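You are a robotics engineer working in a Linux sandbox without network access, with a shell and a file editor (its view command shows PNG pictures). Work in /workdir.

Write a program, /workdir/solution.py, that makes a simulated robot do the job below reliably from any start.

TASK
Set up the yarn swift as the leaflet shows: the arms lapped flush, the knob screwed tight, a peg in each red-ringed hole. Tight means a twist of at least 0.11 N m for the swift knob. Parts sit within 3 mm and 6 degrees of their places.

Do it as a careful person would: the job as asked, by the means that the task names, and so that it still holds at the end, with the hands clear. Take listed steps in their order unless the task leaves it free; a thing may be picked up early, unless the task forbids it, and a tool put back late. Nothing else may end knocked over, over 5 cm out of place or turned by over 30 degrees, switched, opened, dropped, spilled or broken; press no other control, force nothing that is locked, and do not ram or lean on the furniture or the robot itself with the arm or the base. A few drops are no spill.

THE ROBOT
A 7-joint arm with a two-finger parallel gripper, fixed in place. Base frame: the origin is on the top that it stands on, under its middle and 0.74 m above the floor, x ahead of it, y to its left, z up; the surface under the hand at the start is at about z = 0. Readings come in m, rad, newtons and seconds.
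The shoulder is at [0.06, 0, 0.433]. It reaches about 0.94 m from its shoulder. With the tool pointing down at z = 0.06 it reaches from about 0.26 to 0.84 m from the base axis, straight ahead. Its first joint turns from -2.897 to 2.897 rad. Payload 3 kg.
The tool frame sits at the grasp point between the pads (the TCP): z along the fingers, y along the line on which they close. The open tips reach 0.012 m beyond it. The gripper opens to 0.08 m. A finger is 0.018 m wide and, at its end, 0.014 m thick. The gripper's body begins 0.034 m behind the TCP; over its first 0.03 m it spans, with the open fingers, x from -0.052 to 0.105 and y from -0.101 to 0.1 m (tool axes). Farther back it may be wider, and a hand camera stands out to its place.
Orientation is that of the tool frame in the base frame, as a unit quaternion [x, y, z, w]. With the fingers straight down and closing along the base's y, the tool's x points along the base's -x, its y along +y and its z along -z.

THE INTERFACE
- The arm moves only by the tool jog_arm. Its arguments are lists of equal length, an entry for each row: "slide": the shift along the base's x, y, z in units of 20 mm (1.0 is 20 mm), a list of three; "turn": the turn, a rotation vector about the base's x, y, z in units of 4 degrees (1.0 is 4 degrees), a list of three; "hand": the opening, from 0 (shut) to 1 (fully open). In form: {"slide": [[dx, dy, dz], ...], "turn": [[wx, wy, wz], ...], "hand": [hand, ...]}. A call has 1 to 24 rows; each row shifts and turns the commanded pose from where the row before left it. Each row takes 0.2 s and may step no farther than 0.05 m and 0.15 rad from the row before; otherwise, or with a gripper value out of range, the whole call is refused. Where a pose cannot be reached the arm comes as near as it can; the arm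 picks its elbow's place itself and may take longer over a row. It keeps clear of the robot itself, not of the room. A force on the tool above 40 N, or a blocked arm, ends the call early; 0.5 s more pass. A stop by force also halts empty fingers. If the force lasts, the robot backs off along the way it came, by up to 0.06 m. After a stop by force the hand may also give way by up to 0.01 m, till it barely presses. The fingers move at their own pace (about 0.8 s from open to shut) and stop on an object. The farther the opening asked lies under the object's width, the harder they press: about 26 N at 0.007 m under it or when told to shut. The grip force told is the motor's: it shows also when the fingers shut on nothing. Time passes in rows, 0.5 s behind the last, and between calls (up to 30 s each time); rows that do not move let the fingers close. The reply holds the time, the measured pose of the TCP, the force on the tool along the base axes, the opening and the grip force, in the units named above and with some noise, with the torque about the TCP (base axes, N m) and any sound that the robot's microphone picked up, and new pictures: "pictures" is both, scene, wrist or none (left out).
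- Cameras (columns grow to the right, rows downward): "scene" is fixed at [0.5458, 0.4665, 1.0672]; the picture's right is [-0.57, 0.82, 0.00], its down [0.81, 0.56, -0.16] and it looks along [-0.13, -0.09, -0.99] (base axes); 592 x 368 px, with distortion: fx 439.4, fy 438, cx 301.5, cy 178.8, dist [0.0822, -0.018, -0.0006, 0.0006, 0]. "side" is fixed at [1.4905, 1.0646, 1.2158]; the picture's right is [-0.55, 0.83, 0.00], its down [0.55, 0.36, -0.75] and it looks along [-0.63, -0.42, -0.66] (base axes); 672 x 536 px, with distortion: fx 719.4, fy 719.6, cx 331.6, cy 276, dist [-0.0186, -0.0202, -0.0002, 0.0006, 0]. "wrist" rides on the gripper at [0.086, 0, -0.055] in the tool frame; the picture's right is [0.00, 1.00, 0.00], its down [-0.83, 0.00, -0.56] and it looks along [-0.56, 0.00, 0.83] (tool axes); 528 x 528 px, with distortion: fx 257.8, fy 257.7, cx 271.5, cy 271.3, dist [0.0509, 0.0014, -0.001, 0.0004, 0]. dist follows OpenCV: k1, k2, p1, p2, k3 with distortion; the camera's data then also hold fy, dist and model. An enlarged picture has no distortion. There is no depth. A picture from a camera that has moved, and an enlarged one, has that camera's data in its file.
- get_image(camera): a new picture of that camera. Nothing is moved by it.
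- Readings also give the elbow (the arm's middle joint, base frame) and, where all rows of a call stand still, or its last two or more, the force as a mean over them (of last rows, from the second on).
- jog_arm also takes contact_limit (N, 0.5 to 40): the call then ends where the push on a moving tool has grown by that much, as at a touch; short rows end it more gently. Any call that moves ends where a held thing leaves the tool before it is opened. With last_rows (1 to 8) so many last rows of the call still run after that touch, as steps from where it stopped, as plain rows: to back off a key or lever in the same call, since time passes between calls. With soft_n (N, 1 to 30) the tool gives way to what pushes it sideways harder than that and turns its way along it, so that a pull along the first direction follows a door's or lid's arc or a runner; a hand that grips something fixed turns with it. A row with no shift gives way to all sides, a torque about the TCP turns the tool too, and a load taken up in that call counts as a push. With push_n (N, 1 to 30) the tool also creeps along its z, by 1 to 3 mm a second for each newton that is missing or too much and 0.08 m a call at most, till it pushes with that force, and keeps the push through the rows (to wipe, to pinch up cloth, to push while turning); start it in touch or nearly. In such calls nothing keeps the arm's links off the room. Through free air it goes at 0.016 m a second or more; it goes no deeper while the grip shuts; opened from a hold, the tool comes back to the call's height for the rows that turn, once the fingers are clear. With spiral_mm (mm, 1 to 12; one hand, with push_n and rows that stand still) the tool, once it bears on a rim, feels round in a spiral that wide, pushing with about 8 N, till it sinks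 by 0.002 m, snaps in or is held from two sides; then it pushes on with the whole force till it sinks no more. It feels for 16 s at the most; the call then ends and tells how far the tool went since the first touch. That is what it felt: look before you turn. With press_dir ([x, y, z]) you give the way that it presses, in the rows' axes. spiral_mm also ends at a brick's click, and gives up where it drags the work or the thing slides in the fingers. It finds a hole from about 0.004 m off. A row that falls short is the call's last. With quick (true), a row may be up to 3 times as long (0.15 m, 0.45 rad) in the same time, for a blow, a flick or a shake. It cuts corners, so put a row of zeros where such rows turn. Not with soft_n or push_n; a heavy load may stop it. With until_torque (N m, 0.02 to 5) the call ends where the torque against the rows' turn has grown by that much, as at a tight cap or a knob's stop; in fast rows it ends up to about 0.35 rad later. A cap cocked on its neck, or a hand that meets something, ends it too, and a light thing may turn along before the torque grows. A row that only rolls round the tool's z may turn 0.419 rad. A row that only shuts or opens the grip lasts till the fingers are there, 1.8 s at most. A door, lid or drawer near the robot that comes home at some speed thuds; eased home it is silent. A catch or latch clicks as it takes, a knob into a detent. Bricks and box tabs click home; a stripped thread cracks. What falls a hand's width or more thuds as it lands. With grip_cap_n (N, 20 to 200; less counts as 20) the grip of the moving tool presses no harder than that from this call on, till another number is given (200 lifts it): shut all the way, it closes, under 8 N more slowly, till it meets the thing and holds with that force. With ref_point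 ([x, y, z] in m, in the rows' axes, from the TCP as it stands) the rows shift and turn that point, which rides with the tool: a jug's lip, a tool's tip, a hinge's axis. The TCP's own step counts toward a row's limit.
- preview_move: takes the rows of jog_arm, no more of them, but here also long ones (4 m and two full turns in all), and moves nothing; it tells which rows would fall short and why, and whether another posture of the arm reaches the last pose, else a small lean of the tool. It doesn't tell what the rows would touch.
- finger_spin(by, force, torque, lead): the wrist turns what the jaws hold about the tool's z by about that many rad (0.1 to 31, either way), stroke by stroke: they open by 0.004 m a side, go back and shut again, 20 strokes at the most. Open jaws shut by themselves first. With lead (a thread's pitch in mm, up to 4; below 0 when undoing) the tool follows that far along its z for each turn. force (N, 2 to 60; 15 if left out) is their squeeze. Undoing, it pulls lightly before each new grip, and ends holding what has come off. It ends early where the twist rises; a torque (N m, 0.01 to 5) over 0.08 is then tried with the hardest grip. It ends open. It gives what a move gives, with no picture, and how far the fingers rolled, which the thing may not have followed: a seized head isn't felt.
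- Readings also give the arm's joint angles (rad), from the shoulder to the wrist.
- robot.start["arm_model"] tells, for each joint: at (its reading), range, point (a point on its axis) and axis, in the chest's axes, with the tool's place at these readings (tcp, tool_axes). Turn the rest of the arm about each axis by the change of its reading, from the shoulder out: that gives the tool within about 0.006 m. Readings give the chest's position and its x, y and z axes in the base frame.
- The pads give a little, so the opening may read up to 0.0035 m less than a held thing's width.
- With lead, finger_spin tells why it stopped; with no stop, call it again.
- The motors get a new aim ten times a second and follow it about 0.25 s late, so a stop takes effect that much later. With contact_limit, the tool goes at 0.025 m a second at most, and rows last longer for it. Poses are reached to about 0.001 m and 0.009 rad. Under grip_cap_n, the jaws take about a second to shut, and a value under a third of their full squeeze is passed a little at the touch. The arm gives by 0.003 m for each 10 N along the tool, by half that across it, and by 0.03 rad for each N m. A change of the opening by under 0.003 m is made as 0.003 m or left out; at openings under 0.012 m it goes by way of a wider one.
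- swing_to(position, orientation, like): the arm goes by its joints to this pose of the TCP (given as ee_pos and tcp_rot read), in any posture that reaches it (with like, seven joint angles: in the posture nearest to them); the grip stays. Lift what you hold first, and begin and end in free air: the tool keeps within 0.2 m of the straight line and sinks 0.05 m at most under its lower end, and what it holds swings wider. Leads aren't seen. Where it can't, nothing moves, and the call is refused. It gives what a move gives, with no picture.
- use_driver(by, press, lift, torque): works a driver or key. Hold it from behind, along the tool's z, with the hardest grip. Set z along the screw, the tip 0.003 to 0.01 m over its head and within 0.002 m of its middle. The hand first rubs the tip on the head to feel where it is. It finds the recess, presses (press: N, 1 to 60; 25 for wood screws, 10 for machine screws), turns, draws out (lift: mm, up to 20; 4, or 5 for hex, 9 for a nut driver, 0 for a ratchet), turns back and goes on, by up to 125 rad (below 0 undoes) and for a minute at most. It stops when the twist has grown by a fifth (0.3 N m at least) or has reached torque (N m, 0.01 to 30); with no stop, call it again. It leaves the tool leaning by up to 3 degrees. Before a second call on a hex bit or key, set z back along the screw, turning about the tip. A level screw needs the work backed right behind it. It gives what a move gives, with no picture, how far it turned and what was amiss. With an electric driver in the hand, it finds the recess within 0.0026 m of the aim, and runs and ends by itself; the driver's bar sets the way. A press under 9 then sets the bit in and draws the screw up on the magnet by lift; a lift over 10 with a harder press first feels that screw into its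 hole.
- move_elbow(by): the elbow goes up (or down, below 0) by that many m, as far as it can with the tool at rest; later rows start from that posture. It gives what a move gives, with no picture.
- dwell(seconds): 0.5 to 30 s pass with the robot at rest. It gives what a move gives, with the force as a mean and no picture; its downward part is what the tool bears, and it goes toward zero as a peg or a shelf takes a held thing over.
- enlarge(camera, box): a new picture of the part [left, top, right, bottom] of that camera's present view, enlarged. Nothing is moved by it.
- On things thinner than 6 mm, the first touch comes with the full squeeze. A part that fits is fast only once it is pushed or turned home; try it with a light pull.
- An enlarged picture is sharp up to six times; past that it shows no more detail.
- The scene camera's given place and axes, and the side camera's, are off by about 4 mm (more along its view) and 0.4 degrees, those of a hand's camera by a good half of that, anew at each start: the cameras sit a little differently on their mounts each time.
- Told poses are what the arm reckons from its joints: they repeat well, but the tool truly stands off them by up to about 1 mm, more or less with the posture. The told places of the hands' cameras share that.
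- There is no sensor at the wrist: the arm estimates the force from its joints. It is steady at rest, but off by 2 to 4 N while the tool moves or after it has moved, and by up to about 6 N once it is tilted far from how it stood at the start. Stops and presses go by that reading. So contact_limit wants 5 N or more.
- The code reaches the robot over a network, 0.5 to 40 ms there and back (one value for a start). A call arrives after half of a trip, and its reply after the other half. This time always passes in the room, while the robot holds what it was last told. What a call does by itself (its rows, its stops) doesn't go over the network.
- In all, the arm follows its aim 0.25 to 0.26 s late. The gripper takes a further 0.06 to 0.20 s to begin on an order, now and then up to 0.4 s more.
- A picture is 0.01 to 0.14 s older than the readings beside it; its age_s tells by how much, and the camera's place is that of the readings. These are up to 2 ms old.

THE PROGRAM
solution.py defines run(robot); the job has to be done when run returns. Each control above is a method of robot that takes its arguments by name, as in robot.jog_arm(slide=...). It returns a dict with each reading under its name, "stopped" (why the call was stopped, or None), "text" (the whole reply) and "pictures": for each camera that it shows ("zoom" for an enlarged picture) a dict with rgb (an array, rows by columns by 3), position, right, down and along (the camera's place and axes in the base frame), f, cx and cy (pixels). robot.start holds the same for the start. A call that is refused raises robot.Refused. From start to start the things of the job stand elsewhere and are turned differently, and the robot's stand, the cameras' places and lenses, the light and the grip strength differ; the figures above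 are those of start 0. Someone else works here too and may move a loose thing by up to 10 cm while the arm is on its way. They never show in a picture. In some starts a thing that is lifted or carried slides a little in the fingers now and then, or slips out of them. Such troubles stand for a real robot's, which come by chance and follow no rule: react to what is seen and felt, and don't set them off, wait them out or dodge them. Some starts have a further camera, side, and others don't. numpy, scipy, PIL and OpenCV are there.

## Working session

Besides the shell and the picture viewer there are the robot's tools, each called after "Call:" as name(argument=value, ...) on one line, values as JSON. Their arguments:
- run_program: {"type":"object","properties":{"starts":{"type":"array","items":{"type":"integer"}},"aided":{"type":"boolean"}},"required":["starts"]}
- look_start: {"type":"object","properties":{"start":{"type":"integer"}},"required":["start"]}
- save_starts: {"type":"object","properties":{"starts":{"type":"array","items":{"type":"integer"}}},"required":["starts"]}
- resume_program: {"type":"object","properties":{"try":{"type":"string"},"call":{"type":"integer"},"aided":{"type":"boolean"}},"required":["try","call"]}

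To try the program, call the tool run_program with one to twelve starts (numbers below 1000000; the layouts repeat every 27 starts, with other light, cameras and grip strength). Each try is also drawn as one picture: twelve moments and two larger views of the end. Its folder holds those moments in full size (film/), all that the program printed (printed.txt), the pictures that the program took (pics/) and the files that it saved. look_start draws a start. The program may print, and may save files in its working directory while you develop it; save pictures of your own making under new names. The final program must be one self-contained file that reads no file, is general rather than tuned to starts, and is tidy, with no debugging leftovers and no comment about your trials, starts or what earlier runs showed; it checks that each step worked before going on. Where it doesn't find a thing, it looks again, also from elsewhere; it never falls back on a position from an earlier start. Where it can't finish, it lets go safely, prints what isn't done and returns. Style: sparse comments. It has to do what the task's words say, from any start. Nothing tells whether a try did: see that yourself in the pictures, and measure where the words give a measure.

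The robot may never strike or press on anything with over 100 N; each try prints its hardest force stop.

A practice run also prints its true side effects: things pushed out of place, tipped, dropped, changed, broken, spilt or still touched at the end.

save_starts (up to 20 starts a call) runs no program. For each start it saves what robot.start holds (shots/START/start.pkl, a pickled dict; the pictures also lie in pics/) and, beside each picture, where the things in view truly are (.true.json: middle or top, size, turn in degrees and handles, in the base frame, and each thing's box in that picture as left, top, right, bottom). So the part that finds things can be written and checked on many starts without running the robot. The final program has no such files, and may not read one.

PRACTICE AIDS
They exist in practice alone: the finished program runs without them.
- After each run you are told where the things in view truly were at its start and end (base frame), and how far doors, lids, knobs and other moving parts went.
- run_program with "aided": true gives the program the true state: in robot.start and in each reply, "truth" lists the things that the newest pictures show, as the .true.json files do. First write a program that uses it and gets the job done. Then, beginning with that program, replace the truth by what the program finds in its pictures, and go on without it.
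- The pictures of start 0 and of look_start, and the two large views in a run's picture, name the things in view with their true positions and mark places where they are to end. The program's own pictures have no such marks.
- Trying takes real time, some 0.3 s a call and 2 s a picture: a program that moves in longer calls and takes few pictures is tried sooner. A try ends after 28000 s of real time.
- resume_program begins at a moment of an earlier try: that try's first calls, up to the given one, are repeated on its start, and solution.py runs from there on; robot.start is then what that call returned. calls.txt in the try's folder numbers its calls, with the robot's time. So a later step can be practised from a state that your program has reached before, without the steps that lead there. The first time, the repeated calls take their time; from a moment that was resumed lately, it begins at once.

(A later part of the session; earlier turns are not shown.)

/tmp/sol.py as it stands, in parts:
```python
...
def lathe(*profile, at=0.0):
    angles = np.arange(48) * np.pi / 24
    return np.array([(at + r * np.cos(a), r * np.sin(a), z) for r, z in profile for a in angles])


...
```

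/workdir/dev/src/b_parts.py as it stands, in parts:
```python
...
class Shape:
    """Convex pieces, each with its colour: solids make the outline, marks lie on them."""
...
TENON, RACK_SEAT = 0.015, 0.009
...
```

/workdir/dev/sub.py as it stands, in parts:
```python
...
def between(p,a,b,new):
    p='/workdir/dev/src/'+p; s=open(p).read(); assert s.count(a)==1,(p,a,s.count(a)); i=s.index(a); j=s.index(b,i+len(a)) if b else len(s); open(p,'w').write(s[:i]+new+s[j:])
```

```bash
cd /workdir/dev; cat src/h_job.py; cat dbg.py build.py sub.py meas.py harvest.py rp.py
```

```text
# ---------------------------------------------------------------- the job

class Job(Scout):
    """The steps of the leaflet."""

    def __init__(self, robot):
        super().__init__(robot)
        self.angle = 0.0

    def cross_bulk(self, angle):
        hub = self.at['foot'].p + UP * ARM_SEAT
        return np.vstack([upright(hub, angle + quarter)(ARM_BULK) for quarter in (0, np.pi / 2)])

    def nominal(self, name):
        """How a part lies in the fingers after an upright grasp."""
        frame = Frame(MIDDLE)
        return tool_frame(grasps(KINDS[name], frame, [0.0])[0]).inverse() @ frame

    def plan_cross(self):
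        """Choose the cross's turn that leaves most room for all later steps."""
        hub, arm, peg = self.at['foot'].p + UP * ARM_SEAT, self.nominal(ARMS[0]), self.nominal(PEGS[0])
        plans = []
        for angle in np.arange(12) * np.pi / 24:
            total = 0
            for seat in (upright(hub, angle), upright(hub, angle + np.pi / 2)):
                total += self.bench.approach_cost(placings(KINDS[ARMS[0]], arm, seat), 0.05,
                                                  ['foot', 'ring', *ARMS], arm(ARM_BULK)).min()
                for x in (-PEG_RADIUS, PEG_RADIUS):
                    poses = placings(KINDS[PEGS[0]], peg, seat @ Frame((x, 0, 0.003)))[::3]
                    total += min(self.bench.approach_cost(poses, 0.035, ['foot', 'ring', *ARMS]).min(), 40)
            total += crowding(self.bench.gap(self.cross_bulk(angle), ['foot', 'ring', *ARMS]).min() / 3)
            plans.append((total + min(self.knob_cost(angle), 15), angle))
        self.angle = min(plans)[1]

    def knob_cost(self, angle):
        """The cost of an upright grasp of the knob, once the cross is on."""
        self.bench.fixtures.append((self.cross_bulk(angle), 0.004))
        poses = grasps(KINDS['knob'], self.at['knob'], [0.0])
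        cost = self.bench.approach_cost(poses, 0.055, ['knob', 'ring', *ARMS]).min()
        self.bench.fixtures.pop()
        return cost

    def pick(self, name):
        kind = KINDS[name]
        for _ in range(7):
            costs = self.bench.grasp_costs(name)
            poses = grasps(kind, self.at[name])
            choice = np.argmin(costs + 0.2 * abs(poses[:, 3] - self.hand.pose[3]))
            if costs[choice] >= BLOCKED:
                if name not in ARMS:
                    raise Trouble(f'there is no room to grasp the {name}')
                self.drag(name)
                continue
            self.hand.asked = kind.width + SPARE_OPENING
            self.travel(within_reach(raised(poses[choice], HOVER)))
            if not self.locate(name):
                self.find(name)
                continue
            grasp = grasps(kind, self.at[name])[choice]
            if length((grasp - poses[choice]) * [1, 1, 1, 0.1, 0]) > 0.012:
                continue
            above = raised(grasp, 0.045 if name in PEGS else 0.03)
            self.hand.move(above, within=0.001)
            self.hand.look()
            if not self.hand.feel(grasp, 10):
                self.hand.grip(0.0)
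                if abs(self.hand.opening - kind.width + 0.001) < 0.0025:
                    self.hand.width, self.holding = self.hand.opening, name
                    self.held = tool_frame(self.hand.pose).inverse() @ self.at.pop(name)
                    self.held.p[1] = 0
                    self.hand.follow([above], step=0.012)
                    return
                self.hand.grip(kind.width + SPARE_OPENING)
            self.hand.follow([above])
        raise Trouble(f'the {name} could not be grasped')

    def drag(self, name):
        """Draw an arm that lies beyond grasping nearer, with the shut fingers pressed on it."""
        def touch():
            frame = self.at[name]
            inward = frame.R[:, 1] * np.sign(frame.R[:, 1] @ (SHOULDER - frame.p))
            pose = poses_of(frame.p + UP * 0.018 + 0.004 * inward, bearing(inward), 0.55)
            pose[:3] -= tool_axes(pose) @ [-0.009, 0, 0.012]
            return pose

        self.hand.asked = 0.04
        start = touch()
        self.travel(within_reach(raised(start, HOVER)))
        if not self.locate(name):
            return self.find(name)
        pose, frame = touch(), self.at[name]
        if length(pose[:3] - start[:3]) > 0.012:
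            return None
        excess = max(length((frame.p - SHOULDER) * FLAT) - 0.735, 0.02)
        pulls = [-heading(azimuth(frame.p) + aside) * excess / np.cos(aside) for aside in (0, 0.3, -0.3, 0.6, -0.6)]
        pull = min(pulls, key=lambda pull: 20 * length(pull) + crowding(self.bench.gap(frame(ARM_BULK) + pull, [name]).min())
                   + self.bench.cost((pose + np.r_[pull, 0, 0])[None], 0.0, [name])[0])
        self.hand.grip(0.0)
        self.hand.move(raised(pose, 0.012), within=0.001)
        if self.hand.feel(raised(pose, -0.005), 5):
            pressed = raised(self.hand.pose, -0.0015)
            self.hand.follow([pressed], [pressed + np.r_[pull, 0, 0]], step=0.005)
            self.at[name] = Frame(pull) @ frame
        self.hand.follow([raised(self.hand.pose, 0.04)])
        return None

    def release(self, seat):
        name, kind = self.holding, KINDS[self.holding]
        self.holding, self.at[name] = None, seat
        self.hand.grip(kind.width + SPARE_OPENING)
        self.hand.follow([raised(self.hand.pose, 0.045)])

    def put_down(self):
        """Set the held part on a free spot of the table, where it is easy to grasp."""
        name, kind = self.holding, KINDS[self.holding]
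        self.bench.fixtures.append((self.cross_bulk(self.angle), 0.01))
        spots = self.spots[self.bench.gap(self.spots) > 0.05]
        spots = spots[np.argsort(abs(length((spots - SHOULDER) * FLAT) - 0.55) + length(spots - self.hand.pose[:3]))][:40]
        seats = [upright(spot, yaw) for spot in spots for yaw in np.arange(8) * np.pi / 4]
        poses = np.array([placings(kind, self.held, seat)[0] for seat in seats])
        costs = self.bench.approach_cost(poses, kind.width + SPARE_OPENING, load=self.load)
        costs += self.bench.approach_cost(np.array([grasps(kind, seat, [0.0])[0] for seat in seats]), 0.06)
        self.bench.fixtures.pop()
        choice = np.argmin(costs + 5 * length(poses[:, :3] - self.hand.pose[:3]))
        self.travel(raised(poses[choice], 0.03))
        self.hand.feel(raised(poses[choice], -0.003), 6)
        self.release(seats[choice])

    def insert(self, seat, measure, depth, play):
        """Lower the held part by `depth` onto its seat, aiming by the wrist camera."""
        name, kind = self.holding, KINDS[self.holding]
        skip = [part for part in self.built if part not in PEGS]
        for attempt in range(6):
            poses = placings(kind, self.held, seat())
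            costs = self.bench.approach_cost(poses, kind.width + SPARE_OPENING, skip, self.load, depth)
            if name in PEGS:
                costs += 3 * abs(np.sin(poses[:, 3] - bearing(seat().R[:, 0])))
            choice = np.argmin(costs + 0.2 * abs(poses[:, 3] - self.hand.pose[3]))
            if costs[choice] >= BLOCKED:
                raise Trouble(f'there is no room to fit the {name}')
            hover = raised(poses[choice], depth + 0.014)
            self.travel(hover)
            self.measure_held()
            if not measure():
                raise Trouble('lost target')
            pose = placings(kind, self.held, seat())[choice]
            if length((pose - poses[choice]) * [1, 1, 1, 0.1, 0.1]) > 0.012:
                continue
            self.hand.move(raised(pose, depth + 0.004), step=0.01, within=0.0004)
            for force in (6, 8):
                self.hand.feel(raised(pose, -0.004), force)
                if self.hand.pose[2] - pose[2] < play:
                    return
            self.hand.follow([raised(pose, depth + 0.014)], step=0.01)
        raise Trouble(f'the {name} would not go on')

    def on_spindle(self, height, yaw=0.0):
        return upright(self.at['foot'].p + UP * height, yaw)

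    def confirm(self, name):
        self.hand.follow([within_reach(raised(self.hand.pose, 0.03))])
        seat = self.at[name]
        view = self.hide_others(self.hand.zoom(seat.p + UP * (0.05 if name in PEGS else 0.01), 0.06), [name], seat.p[2] + (0.025 if name in PEGS else 0))
        shape = SEATED_PEG if name in PEGS else KINDS[name].shape
        frame, quality, _ = fit([view], shape, seat, [0.001, 0.001, 0.004, 0.03, 0.03, 0.03], 0.006)
        self.built.append(name)

    def fit_ring(self):
        self.pick('ring')
        self.insert(lambda: self.on_spindle(RING_SEAT), self.measure_foot, SPINDLE_TOP - RING_SEAT, 0.004)
        self.release(self.on_spindle(RING_SEAT))
        self.confirm('ring')

    def lay_lower_arm(self):
        self.pick('lower arm')
        self.insert(lambda: self.on_spindle(ARM_SEAT, self.angle), self.measure_foot, SPINDLE_TOP - ARM_SEAT, 0.003)
        self.release(self.on_spindle(ARM_SEAT, self.angle))
        self.confirm('lower arm')

    def lay_upper_arm(self):
        def seat():
            return self.on_spindle(ARM_SEAT, bearing(self.at['lower arm'].R[:, 1]))

        self.pick('upper arm')
        self.insert(seat, lambda: self.measure_foot() and self.measure_cross('lower arm'), SPINDLE_TOP - ARM_SEAT, 0.003)
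        self.release(seat())
        self.confirm('upper arm')

    def screw_knob(self):
        self.pick('knob')
        self.insert(lambda: self.on_spindle(0.0753), self.measure_foot, SPINDLE_TOP - 0.0753, 0.003)
        self.hand.width, self.holding = 0.0, None
        for _ in range(5):
            self.hand.state = self.hand.robot.finger_spin(by=25, force=15, torque=KNOB_TORQUE, lead=THREAD_PITCH_MM)
            if self.hand.state['stopped']:
                break
        self.holding = 'knob'
        self.release(self.on_spindle(KNOB_SEAT))
        self.confirm('knob')

    def set_peg(self, arm, x):
        name = min((peg for peg in PEGS if peg not in self.built), key=lambda peg: self.bench.grasp_costs(peg).min())
        self.pick(name)

        def seat():
            hole = self.at[arm]((x, 0, 0.018))
            return upright(hole - UP * TENON, bearing(self.at[arm].R[:, 0]))

        self.insert(seat, lambda: self.measure_cross(arm, (x, 0, 0.018)), TENON + 0.004, 0.003)
        self.release(seat())
        self.confirm(name)

    def work(self):
        self.survey()
        self.calibrate()
        self.plan_cross()
        self.fit_ring()
        if self.knob_cost(self.angle) > 15:
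            self.pick('knob')
            self.put_down()
        self.lay_lower_arm()
        self.lay_upper_arm()
        self.screw_knob()
        for arm, x in product(ARMS, (-PEG_RADIUS, PEG_RADIUS)):
            self.set_peg(arm, x)
        self.travel(self.vantage(self.at['foot'].p, 0.35))


def run(robot):
    Job(robot).work()


# ---- dev harness
import pickle as _pk, os as _os, time as _time, traceback as _tb, functools as _ft
np.set_printoptions(precision=4, suppress=True, linewidth=200)
class _Rec:
    def __init__(s, robot):
        s.r=robot; s.start=robot.start; s.Refused=robot.Refused; s.n=0; s.f=open('log.pkl','wb'); s.put('start',{},robot.start); s.truth={}; s.t=0
    def put(s,name,kw,r):
        r=dict(r); r['pictures']={k:dict(v,rgb=cv2.imencode('.png',v['rgb'])[1]) for k,v in (r.get('pictures') or {}).items()}
        _pk.dump((name,kw,r),s.f); s.f.flush()
    def __getattr__(s,name):
        def call(**kw):
            r=getattr(s.r,name)(**kw); s.n+=1; s.put(name,kw,r); _note(s,name,kw,r); return r
        return call
def _note(s,name,kw,r):
    s.t=r.get('t',s.t)
    for t in r.get('truth') or []:
        o=s.truth.get(t['name'])
        if o and t['centre'][2]<.045 and t['name'] in('thrust ring','swift knob','swift foot') and length(np.subtract(o[0]['centre'],t['centre']))>.003 and o[0]['centre'][2]<.045: print(f'   #{s.n} MOVED',t['name'],o[0]['centre'],t['centre'])
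    for n in set(t['name'] for t in r.get('truth') or []): s.truth[n]=[t for t in r['truth'] if t['name']==n]
    odd=[l for l in r['text'].split('\n') if 'reach' in l]
    if r.get('stopped') or odd or name=='finger_spin': print(f'   #{s.n} t{s.t} {name}',r.get('ee_pos'),'F',r.get('wrist_force'),'op',r.get('opening'),str(r.get('stopped'))[:90],[o[:120] for o in odd],r.get('fingers rolled',''),r.get('joint angles') if odd else '')
_R=[None]; _D=[0]
_print=print
def print(*a):
    if type(_R[0]).__name__=='Replay': _print(*a)
    else:
        with open('log.txt','a') as f: _print(*a,file=f)
def _fr(f): return f'{np.round(f.p*1000,1)} y{np.degrees(bearing(f.R[:,0])):.1f} t{np.round(np.degrees(f.R[:2,2]),1)}'
def _trace(cls,name,after=None):
    old=getattr(cls,name)
    @_ft.wraps(old)
    def new(self,*a,**k):
        args=[x for x in a if isinstance(x,(str,float,int))]
        if not after: print(' '*_D[0]+f'> {name}{args} #{_R[0].n} t{_R[0].t}')
        _D[0]+=1
        try: r=old(self,*a,**k)
        finally: _D[0]-=1
        if after: print(' '*_D[0]+f'{name}{args} #{_R[0].n} ->',r if isinstance(r,(bool,np.bool_,float)) else '',after(self,*a))
        return r
    setattr(cls,name,new)
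_fit=fit; _Q=[]
def fit(views,shape,guess,*a,**k):
    r=_fit(views,shape,guess,*a,**k); _Q.append(round(float(r[1]),2))
    if 'HOOK' in globals(): HOOK(views,shape,guess,r)
    return r
def _q():
    q=list(_Q); _Q.clear(); return f'q{q}'
def _near(f,key):
    T=[t for n,l in _R[0].truth.items() if key.split()[-1] in n or key.split()[0] in n for t in l if 'lantern' not in n]
    if not T: return ''
    t=min(T,key=lambda t:length((np.array(t['centre'])-f.p)[:2])); return f" truth {t['centre']} y{t['yaw']} t{t['tilt']}"
def _at(s,n): return (_fr(s.at[n])+_near(s.at[n],n) if n in s.at else 'none')+' '+_q()
for _n in ('survey','calibrate','pick','drag','put_down','insert','find','release','fit_ring','lay_lower_arm','lay_upper_arm','screw_knob','set_peg'):
    if hasattr(Job,_n): _trace(Job,_n)
_trace(Job,'survey',lambda s:''.join(f'\n    {n} {_fr(f)}' for n,f in s.at.items())+f'\n    fixtures {[(len(c),np.round(c.mean(0),2)) for c,m in s.bench.fixtures[2:]]} '+_q())
_trace(Job,'calibrate',lambda s:f'{s.hand.wrist_shift.p*1000} {Rotation.from_matrix(s.hand.wrist_shift.R).as_rotvec()} scene {s.hand.scene_shift*1000} '+_at(s,'foot'))
_trace(Job,'plan_cross',lambda s:f'{np.degrees(s.angle):.0f} knob {s.knob_cost(s.angle):.1f}')
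_trace(Job,'locate',lambda s,n:_at(s,n)+f' pose {s.hand.pose} q3 {s.hand.state["joint angles"][2]}')
_trace(Job,'measure_held',lambda s:f'{np.round(s.held.p*1000,1)} up {np.round(np.degrees(s.held.R[:2,2]),1)} '+_q()+f' pose {s.hand.pose} q3 {s.hand.state["joint angles"][2]}')
_trace(Job,'measure_foot',lambda s:_at(s,'foot'))
_trace(Job,'measure_cross',lambda s,n,*a:_at(s,n))
_trace(Job,'confirm',lambda s,n:_at(s,n))
_run=run
def run(robot):
    _R[0]=robot if type(robot).__name__=='Replay' else _Rec(robot); t0=_time.process_time()
    try: _run(_R[0])
    except Exception as e:
        print(_tb.format_exc()[-700:]); _print(repr(e))
        for c in ('wrist','scene'): _R[0].get_image(camera=c)
        print([(t['name'],t['centre'],t['tilt']) for l in _R[0].truth.values() for t in l if 'lantern' not in t['name']])
    print('calls',_R[0].n,'t',_R[0].t,'cpu',round(_time.process_time()-t0))
import glob,sys
src=''.join(open(f).read() for f in sorted(glob.glob('/workdir/dev/src/*.py'))).rstrip('\n')+'\n'
def load():
    g={}; open('/tmp/sol.py','w').write(src); exec(compile(src,'/tmp/sol.py','exec'),g); return g
if __name__=='__main__':
    extra=''.join(open('/workdir/dev/'+a).read() for a in sys.argv[1:])
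    open('/workdir/solution.py','w').write(src+extra); print(src.count('\n'),'lines')
def sub(p,a,b,n=1):
    p='/workdir/dev/src/'+p; s=open(p).read(); assert s.count(a)==n,(p,a,s.count(a)); open(p,'w').write(s.replace(a,b))
def between(p,a,b,new):
    p='/workdir/dev/src/'+p; s=open(p).read(); assert s.count(a)==1,(p,a,s.count(a)); i=s.index(a); j=s.index(b,i+len(a)) if b else len(s); open(p,'w').write(s[:i]+new+s[j:])
import sys,pickle,glob,os,numpy as np,rp,cv2
import build; G=build.load(); globals().update(G)
np.set_printoptions(precision=1,suppress=True,linewidth=190)
_L={}
class Pics:
    """serves logged pictures of one measurement; a zoom is the logged one nearest to the box asked"""
    def __init__(s,rec):
        if rec['run'] not in _L: _L.clear(); _L[rec['run']]=rp.readlog(rec['run'])
        s.L=_L[rec['run']]; s.start=rp.dec(s.L[0][2]); n=rec['n0']+1; a=b=rec['n1']
        pic=lambda k: k<len(s.L) and s.L[k][0] in('enlarge','get_image')
        while pic(a-1): a-=1
        while pic(b+1): b+=1
        s.calls=s.L[a:b+1]; s.state=s.L[a-1][2]
    def get_image(s,camera): return rp.dec([c for c in s.calls if c[0]=='get_image'][0][2])
    def enlarge(s,camera,box): return rp.dec(min([c for c in s.calls if c[0]=='enlarge'],key=lambda c:np.abs(np.subtract(c[1]['box'],box)).sum())[2])
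def job(rec):
    P=Pics(rec); j=Job(P); j.hand.state=P.state; j.at.update({n:Frame(*f) for n,f in rec['at'].items()}); j.held=rec['held'] and Frame(*rec['held']); j.holding=rec['holding']; j.built=list(rec['built']); j.hand.wrist_shift=Frame(*rec['shift']); j.hand.tone=rec['tone']; return j
def recs(what,runs=('01','02','03','04')):
    for a in runs:
        for f in sorted(glob.glob(f'/workdir/runs/{a}*/meas.pkl')):
            for r in pickle.load(open(f,'rb')):
                if r['what']==what: yield r
def truth(rec,key,p):
    T=[t for n,l in rec['truth'].items() if key.split()[-1] in n or key.split()[0] in n for t in l if 'lantern' not in n]
    return min(T,key=lambda t:length(np.array(t['centre'])-p)) if T else None
"""harvest.py RUNS... : stores every fit-based measurement (self state + replies) for offline tests"""
import sys,pickle,glob,os,io,contextlib,copy,numpy as np,rp
def fr(f): return None if f is None else (f.p.copy(),f.R.copy())
for path in [p for a in sys.argv[1:] for p in sorted(glob.glob(f'/workdir/runs/{a}*'))]:
    run=os.path.basename(path)
    if not os.path.exists(path+'/log.pkl'): continue
    G=rp.load(run); R=rp.Replay(run,G); out=[]; Job=G['Job']
    def wrap(name):
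        old=getattr(Job,name)
        def new(s,*a,**k):
            rec=dict(run=run,what=name,args=a,n0=R.n,at={n:fr(f) for n,f in s.at.items()},held=fr(s.held),holding=s.holding,built=list(s.built),shift=fr(s.hand.wrist_shift),tone=s.hand.tone,state={k:v for k,v in s.hand.state.items() if k not in('pictures','truth')})
            r=old(s,*a,**k); rec.update(n1=R.n,result=r,held1=fr(s.held),at1={n:fr(f) for n,f in s.at.items()},truth=copy.deepcopy(R.truth)); out.append(rec); return r
        setattr(Job,name,new)
    for n in ('locate','measure_held','measure_foot','measure_cross','confirm'):
        if hasattr(Job,n): wrap(n)
    with contextlib.redirect_stdout(io.StringIO()):
        try: G['run'](R)
        except rp.End: pass
    pickle.dump(out,open(path+'/meas.pkl','wb')); print(run,len(out),R.n,len(R.L))
"""replay: rp.py RUN [call numbers to draw...] ; draws last fit made after each given call"""
import sys,pickle,glob,os,numpy as np,cv2,importlib
sys.path.insert(0,'/workdir/dev')
def readlog(run):
    f=open(glob.glob(f'/workdir/runs/{run}*/log.pkl')[0],'rb'); L=[]
    while True:
        try: L.append(pickle.load(f))
        except Exception: return L
def dec(r): return dict(r,pictures={k:dict(v,rgb=cv2.imdecode(v['rgb'],1)) for k,v in r['pictures'].items()})
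class End(BaseException): pass
class Replay:
    class Refused(Exception): pass
    def __init__(s,run,G,stop=None): s.L=readlog(run); s.start=dec(s.L[0][2]); s.n=0; s.t=0; s.truth={}; s.G=G; s.stop=stop
    def __getattr__(s,name):
        def call(**kw):
            s.n+=1
            if s.n>=len(s.L) or (s.stop and s.n>s.stop) or s.L[s.n][0]!=name: print('replay ends at',s.n,name); raise End()
            r=dec(s.L[s.n][2]); s.G['_note'](s,name,kw,r); return r
        return call
def load(run=None):
    import build
    src=open(glob.glob(f'/workdir/runs/{run}*/solution.py')[0]).read() if run else build.src+open('/workdir/dev/dbg.py').read()
    open('/tmp/sol_rp.py','w').write(src); G={}; exec(compile(src,'/tmp/sol_rp.py','exec'),G); return G
def draw(G,v,shape,frame,size=528,tag=''):
    sc=size/v.rgb.shape[0]
    im=cv2.resize(np.uint8(255*(v.rgb[:,:,::-1]/255)**.7*(0.7+0.3*v.seen[...,None])),None,fx=sc,fy=sc,interpolation=cv2.INTER_CUBIC)
    for c,P,n in v.outline(shape,frame):
        u=v.project(frame(P)); q,ok=v.edges(frame(P),n,c,.001)
        for a,b,o in zip(u,q,ok):
            good=o and np.linalg.norm(a-b)<max(1,.0003*v.zoom(frame(P)))
            cv2.circle(im,tuple(((a+.5)*sc*16-8).astype(int)),16,(0,255,0) if good else (0,0,255),-1,cv2.LINE_AA,4)
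    cv2.putText(im,tag,(4,16),0,.5,(0,255,255),1); return im[:,:size] if im.shape[1]>=size else np.pad(im,((0,0),(0,size-im.shape[1]),(0,0)))
def grid(ims,out='/workdir/view/r.png',cols=3):
    ims=list(ims); cols=min(cols,len(ims))
    while len(ims)%cols: ims.append(ims[0]*0)
    cv2.imwrite(out,np.vstack([np.hstack(ims[k:k+cols]) for k in range(0,len(ims),cols)]))
if __name__=='__main__':
    run=sys.argv[1]; own=os.environ.get('OWN'); want=[int(a) for a in sys.argv[2:]]; G=load(run if own else None); R=Replay(run,G,max(want) if want else None); got={}
    def hook(views,shape,guess,r):
        if R.n in want and (R.n not in got or r[1]>=got[R.n][0]): got[R.n]=(r[1],[draw(G,v,shape,r[0],int(os.environ.get('S',440)),f'#{R.n} q{r[1]:.2f}') for v in views])
    G['HOOK']=hook
    try: G['run'](R)
    except End: pass
    if got: grid([i for k in sorted(got) for i in got[k][1]],cols=4)
```

View /workdir/start0/pics/000_scene.png

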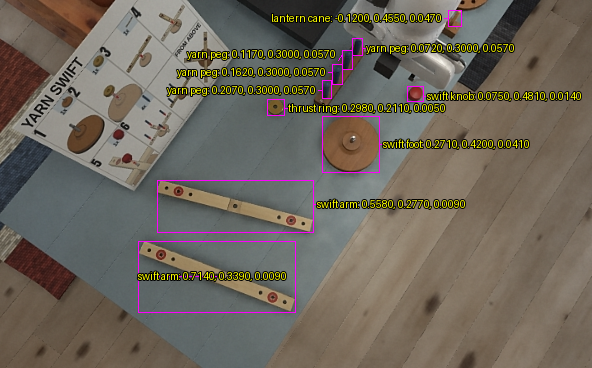

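```bash
cd /workdir; ls runs | tail -20; ls runs/015_start5; cat runs/015_start5/log.txt | cut -c1-220; nproc; free -g
```

```text
003_start0
004_start0
005_start0
006_start0
007_start0
008_start0
009_start0
010_start0
011_start4
012_start25
012_start4
013_start0
014_start0
015_start1
015_start2
015_start3
015_start4
015_start5
015_start6
016_start1
calls.txt
film
film.png
log.pkl
log.txt
meas.pkl
pics
printed.txt
solution.py
 > survey[] #0 t0
survey[] #2 ->  
    foot [460. 248.   0.] y0.0 t[0. 0.]
    rack [144. 288.   0.] y0.0 t[0. 0.]
    peg 1 [ 76.5 288.    9. ] y0.0 t[0. 0.]
    peg 2 [121.5 288.    9. ] y0.0 t[0. 0.]
    peg 3 [166.5 288.    9. ] y0.0 t[0. 0.]
    peg 4 [211.5 288.    9. ] y0.0 t[0. 0.]
    lower arm [476. 456.   0.] y177.0 t[0. 0.]
    upper arm [812. 324.   0.] y84.0 t[0. 0.]
    ring [176. 472.   0.] y0.0 t[0. 0.]
    knob [ 12. 448.   0.] y0.0 t[0. 0.]
    fixtures [(316, array([ 0.44, -0.01,  0.12])), (201, array([-0.13,  0.37,  0.06]))] q[0.81]
 > calibrate[] #2 t1.6
calibrate[] #18 ->  [-1.2113 -1.6362 -1.2709] [0.0006 0.0037 0.0047] scene [-3.8268  8.8454  0.    ] [456.2 256.8   0. ] y0.0 t[0. 0.] q[0.97]
plan_cross[] #18 ->  45 knob 2.3
> fit_ring[] #18 t31.3
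 > pick['ring'] #18 t31.3
  locate['ring'] #20 -> True [172.7 478.7   0. ] y0.0 t[0. 0.] q[0.92] pose [ 0.1723  0.4806  0.0986  2.3557 -0.0003] q3 0.553
 > insert[0.042, 0.004] #26 t46.1
  measure_held[] #28 -> True [ 0.7  0.1 13.7] up [0.1 0.1] q[0.95] pose [0.4561 0.2565 0.11   2.3576 0.0074] q3 0.504
  measure_foot[] #29 -> True [456.1 256.6   0. ] y0.0 t[0. 0.] q[1.0]
   #33 t58.0 jog_arm [0.4553, 0.2571, 0.0541] F [0.9, 1.5, 2.4] op 0.0389 stopped in row 14: the force on the tool changed by as much as was asked; the commanded po []  
 > release[] #33 t58.0
 confirm['ring'] #38 ->  [456.1 256.6  40. ] y0.0 t[0. 0.] q[0.76]
> lay_lower_arm[] #38 t63.0
 > pick['lower arm'] #38 t63.0
  locate['lower arm'] #41 -> True [473.1 464.4   0. ] y175.4 t[0. 0.] q[0.99, 0.62, 0.9, 0.59, 0.52, 0.65, 0.53] pose [0.4395 0.4666 0.1002 3.0876 0.006 ] q3 0.653
 > insert[0.033, 0.003] #47 t75.4
  measure_held[] #50 -> True [32.4  0.2 15.3] up [0.5 0.1] q[0.85] pose [0.4329 0.2337 0.1113 3.9275 0.0018] q3 0.737
  measure_foot[] #51 -> True [456.4 256.7   0. ] y0.0 t[0. 0.] q[1.0]
   #55 t86.2 jog_arm [0.4333, 0.2343, 0.064] F [0.0, 1.1, 0.6] op 0.0298 stopped in row 12: the force on the tool changed by as much as was asked; the commanded po []  
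 > release[] #55 t86.2
 confirm['lower arm'] #60 ->  [456.4 256.7  49. ] y45.0 t[0. 0.] q[0.96]
> lay_upper_arm[] #60 t91.4
 > pick['upper arm'] #60 t91.4
  locate['upper arm'] #65 -> True [806.5 331.5   0. ] y84.2 t[0. 0.] q[0.99, 0.61, 0.84, 0.59, 0.65, 0.98, 0.65] pose [ 0.8033  0.2951  0.101  -1.674   0.5969] q3 0.251
 > insert[0.033, 0.003] #71 t112.9
  measure_held[] #76 -> True [22.4  0.3 35.3] up [32.6  0. ] q[0.88] pose [0.4294 0.2836 0.1123 2.3538 0.5992] q3 0.546
  measure_foot[] #77 -> True [456.2 257.1   0. ] y0.0 t[0. 0.] truth [0.456, 0.257, 0.041] y-51.0 t0 q[1.0]
  measure_cross['lower arm'] #78 -> True [456.4 257.4  49. ] y45.0 t[-0.3  0. ] truth [0.456, 0.257, 0.058] y-135.0 t0 q[1.0]
   #82 t133.0 jog_arm [0.4296, 0.2846, 0.0652] F [-3.8, -0.9, 0.4] op 0.0298 stopped in row 12: the force on the tool changed by as much as was asked; the commanded po []  
 > release[] #82 t133.0
 confirm['upper arm'] #87 ->  [456.2 257.1  49. ] y135.0 t[0. 0.] truth [0.457, 0.257, 0.058] y-135.0 t0 q[1.0]
> screw_knob[] #87 t138.2
 > pick['knob'] #87 t138.2
  locate['knob'] #89 -> True [ 12.  457.6   0. ] y0.0 t[0. 0.] truth [0.012, 0.458, 0.014] y152.0 t0 q[0.98] pose [0.0086 0.4568 0.1049 3.1396 0.002 ] q3 0.881
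   #97 MOVED swift knob [0.012, 0.458, 0.014] [0.012, 0.458, 0.042]
 > insert[0.006699999999999998, 0.003] #97 t154.2
  measure_held[] #100 -> True [ 0.4  0.2 20.4] up [-0.7  0. ] q[1.0] pose [ 0.4564  0.2574  0.1169  3.1396 -0.01  ] q3 0.791
  measure_foot[] #101 -> True [456.2 256.7   0. ] y0.0 t[0. 0.] truth [0.456, 0.257, 0.041] y-51.0 t0 q[0.84]
   #105 t166.0 jog_arm [0.4555, 0.2563, 0.0965] F [0.9, 1.6, -0.5] op 0.0334 stopped in row 4: the force on the tool changed by as much as was asked; the commanded pos []  
   #106 t232.3 finger_spin [0.4559, 0.2562, 0.0939] F [1.9, -0.7, -0.1] op 0.0514 None [] 20.769 
   #107 t296.8 finger_spin [0.4561, 0.2562, 0.0911] F [1.0, 2.4, -0.4] op 0.0511 None [] 15.708 
   #108 t321.0 finger_spin [0.4562, 0.2562, 0.0907] F [1.5, 1.6, -0.8] op 0.0515 the twist at the wrist rose to the torque asked for [] 1.117 
 > release[] #108 t321.0
 confirm['knob'] #113 ->  [456.2 256.7  68. ] y0.0 t[0. 0.] truth [0.456, 0.256, 0.082] y154.0 t0 q[0.95]
> set_peg['lower arm', -0.14] #113 t325.9
 > pick['peg 4'] #113 t325.9
  locate['peg 4'] #116 -> True [208.  299.8   9. ] y-0.4 t[0. 0.] truth [0.207, 0.3, 0.057] y180.0 t0 q[0.73] pose [ 0.2075  0.2969  0.1635 -0.002   0.1522] q3 0.185
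 > insert[0.019, 0.003] #122 t341.2
  measure_held[] #126 -> False [-10.2   0.   68.5] up [8.7 0. ] q[0.36, 0.27, 0.28, 0.24, 0.36] pose [0.3577 0.1588 0.1537 0.7865 0.1462] q3 -0.131
  measure_cross['lower arm'] #128 -> True [457.4 255.8  49.2] y44.3 t[ 0.3 -0.1] truth [0.457, 0.256, 0.058] y134.0 t180 q[0.99]
 > release[] #131 t351.3
 confirm['peg 4'] #136 ->  [357.3 158.   52.5] y44.3 t[0. 0.] truth [0.357, 0.158, 0.1] y-135.0 t0 q[0.38]
> set_peg['lower arm', 0.14] #136 t356.4
 > pick['peg 3'] #136 t356.4
  locate['peg 3'] #139 -> True [162.8 300.1   9. ] y-0.7 t[0. 0.] truth [0.162, 0.3, 0.057] y180.0 t0 q[0.62] pose [0.163  0.2997 0.1628 0.5193 0.1476] q3 0.202
 > insert[0.019, 0.003] #145 t371.4
  measure_held[] #148 -> True [-11.1  -0.1  70. ] up [7.4 0.4] q[0.45, 0.35, 0.31, 0.46, 0.39] pose [0.5593 0.3545 0.154  0.773  0.1498] q3 -0.049
  measure_cross['lower arm'] #150 -> True [456.5 256.2  49.5] y44.2 t[-0.4  0.4] truth [0.457, 0.256, 0.058] y-136.0 t0 q[0.99]
 > release[] #154 t382.9
 confirm['peg 3'] #159 ->  [556.7 354.   52.4] y44.2 t[0. 0.] truth [0.557, 0.353, 0.1] y-165.0 t0 q[0.54]
> set_peg['upper arm', -0.14] #159 t388.2
 > pick['peg 2'] #159 t388.2
  locate['peg 2'] #161 -> True [117.6 299.8   9. ] y-0.9 t[0. 0.] truth [0.117, 0.3, 0.057] y180.0 t0 q[0.65] pose [0.1171 0.3008 0.1635 0.7712 0.1543] q3 0.295
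 > insert[0.019, 0.003] #167 t403.1
  measure_held[] #171 -> False [-9.6  0.  68.9] up [8.3 0. ] q[0.33, 0.25, 0.21, 0.19, 0.31] pose [0.5528 0.1566 0.1555 2.3446 0.1446] q3 -0.019
  measure_cross['upper arm'] #173 -> True [456.7 256.1  49.6] y133.9 t[ 0.2 -0.1] truth [0.457, 0.256, 0.058] y134.0 t180 q[0.99]
 > release[] #177 t416.3
 confirm['peg 2'] #182 ->  [553.8 155.2  52.1] y133.9 t[0. 0.] truth [0.554, 0.155, 0.1] y-91.0 t0 q[0.31]
> set_peg['upper arm', 0.14] #182 t421.5
 > pick['peg 1'] #182 t421.5
  locate['peg 1'] #185 -> True [ 72.9 299.6   9. ] y-0.8 t[0. 0.] truth [0.072, 0.3, 0.057] y180.0 t0 q[0.76] pose [ 0.0744  0.3242  0.1628  4.6982 -0.    ] q3 0.553
 > insert[0.019, 0.003] #191 t438.2
  measure_held[] #195 -> True [-0.4  0.4 68.9] up [-0.6 -0.1] q[0.46, 0.4, 0.39, 0.43, 0.4] pose [ 0.36    0.3565  0.1543  2.336  -0.0008] q3 0.028
  measure_cross['upper arm'] #197 -> True [455.9 255.   49.3] y133.8 t[-0.2 -0.2] truth [0.456, 0.256, 0.058] y-136.0 t0 q[1.0]
 > release[] #201 t451.6
 confirm['peg 1'] #206 ->  [358.9 356.   52.2] y133.8 t[0. 0.] truth [0.359, 0.356, 0.1] y44.0 t0 q[0.53]
calls 207 t 460.5 cpu 20
2
               total        used        free      shared  buff/cache   available
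Mem:               3           0           3           0           0           3
Swap:              0           0           0
```

```bash
cd /workdir/dev; cat > /tmp/p.py <<'E'
from sub import *
between('b_parts.py',"PEG = Shape([","SEATED_PEG","""PEG = Shape([('blue', lathe((0.008, TENON), (0.008, 0.076))),
             (None, lathe((0.0055, 0.0822), (0.009, 0.0873), (0.009, 0.0926), (0.0081, 0.094), (0.0031, 0.0974))),
             (None, lathe((0.0028, 0), (0.004, 0.001), (0.004, TENON)))])
""")
E
PYTHONPATH=. python3 /tmp/p.py; cat m3.py | head -60; cat m4.py | head -50; ls /workdir/runs/*/meas.pkl
```

```text
from meas import *
np.set_printoptions(precision=4)
D=dict(pt=.004,pc0=.0028,pcz=.0018,pr=.0079,pr2=.008,pz2=.076,ph0=.0824,phr0=.0058,ph1=.0872,phr1=.009,ph2=.0914,phr2=.0089,ph3=.0945,phr3=.007,ph4=.096,phr4=.005,ph5=.096,pz=.015)
def shape(d):
    g=type('o',(),d)
    return Shape([('blue',lathe((g.pr,g.pz),(g.pr2,g.pz2))),(None,lathe((g.phr0,g.ph0),(g.phr1,g.ph1),(g.phr2,g.ph2),(g.phr3,g.ph3),(g.phr4,g.ph4),(0,g.ph5))),(None,lathe((g.pc0,0),(g.pt,g.pcz),(g.pt,.015)))])
groups=[]; seen=set()
for r in recs('measure_held',['015']):
    if r['holding'] in PEGS and (r['run'],r['holding']) not in seen:
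        seen.add((r['run'],r['holding'])); j=job(r); part=tool_frame(j.hand.pose)@j.held
        V=[j.hand.zoom(part(UP*z),.03) for z in (.025,.083)]; groups+=[(V,j.hand.tool,j.held)]*(len(seen) not in (6,14))
names=list(D); x=np.zeros(len(names)+6*len(groups)); sig=np.r_[[.001]*len(names),[.0007,.0006,.0004,.004,.01,.0001]*len(groups)]
def one(x,k):
    V,tool,held=groups[k]; y=x[len(names)+6*k:][:6]
    return shape({n:D[n]+x[i] for i,n in enumerate(names)}),tool@Frame(y[:3],turn(y[3:]))@held
def sd(v,P,q):
    h=v.project(v.hull(P)); e=np.roll(h,-1,0)-h; n=e[:,::-1]*[1,-1]/length(e)[:,None]
    return (q@n.T-(h*n).sum(1)).max(1)
for span in (.002,.0015,.001,.001,.0007,.0005):
    obs=[]
    for k,g in enumerate(groups):
        s,f=one(x,k); o=[]
        for v in g[0]:
          for c,P,n in v.outline(s,f):
            u=v.project(f(P)); q,ok=v.edges(f(P),n,c,span); i=np.argmin([abs(sd(v,f(p),u)).mean() for _,p in s.solids]); o.append((v,i,q[ok],1e-4*v.zoom(f(P))))
        obs.append(o)
    def res(x,k): s,f=one(x,k); return np.concatenate([sd(v,f(s.solids[i][1]),q)/b for v,i,q,b in obs[k]])
    for it in range(2):
        H=np.eye(len(x)); b=x/sig; allr=[]
        for k in range(len(groups)):
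            idx=list(range(len(names)))+list(range(len(names)+6*k,len(names)+6*k+6)); r=res(x,k); allr.append(r)
            J=np.column_stack([(res(x+np.eye(len(x))[i]*sig*.01,k)-r)/.01 for i in idx]); w=.25/(1+(r/max(1.5,1.5*np.median(abs(r))))**2)**2
            H[np.ix_(idx,idx)]+=J.T*w@J; b[idx]+=J.T@(w*r)
        x-=np.linalg.solve(H,b)*sig
    print(span,np.median(abs(np.concatenate(allr))))
print({n:float(round(D[n]+x[k],5)) for k,n in enumerate(names)}); print((x[len(names):].reshape(-1,6)*1000).round(1))
rp.grid([rp.draw(G,groups[k][0][1],*one(x,k),300) for k in range(len(groups))],cols=5)
from meas import *
ims=[]
for r in recs('measure_held',['015_start1']):
    if r['n1'] in (69,92):
        j=job(r); print(r['n1'],truth(r,'arm',j.hand.pose[:3]),j.hand.pose*1000, r['state']['joint angles'])
        for v in (j.hand.zoom((tool_frame(j.hand.pose)@j.held)(UP*.009),.03),j.hand.look()): ims.append(rp.draw(G,v,KINDS[r['holding']].shape,j.hand.tool@j.held,400,str(r['n1'])))
for r in recs('locate',['015_start4']):
    if r['n1'] in (75,):
        j=job(r); f=Frame(*r['at1']['lower arm']); print(j.at['lower arm'].p*1000)
        for v in (j.hand.zoom(f.p,.03),j.hand.look()): ims.append(rp.draw(G,j.hide_others(v,['lower arm']),LOWER_ARM,f,400,str(r['n1'])))
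for r in recs('locate',['015_start1']):
    if r['n1'] in (82,):
        j=job(r); f=Frame(*r['at1']['upper arm'])
        for v in (j.hand.zoom(f.p,.03),j.hand.look()): ims.append(rp.draw(G,j.hide_others(v,['upper arm']),UPPER_ARM,f,400,str(r['n1'])))
rp.grid(ims,cols=4)
L=rp.readlog('015_start1')
for k in range(78,93):
    if 'ee_pos' in L[k][2]: print(k,L[k][2]['ee_pos'],L[k][2]['joint angles'],L[k][2]['opening'],L[k][2]['t'])
/workdir/runs/014_start0/meas.pkl
/workdir/runs/015_start1/meas.pkl
/workdir/runs/015_start2/meas.pkl
/workdir/runs/015_start3/meas.pkl
/workdir/runs/015_start4/meas.pkl
/workdir/runs/015_start5/meas.pkl
/workdir/runs/015_start6/meas.pkl
```

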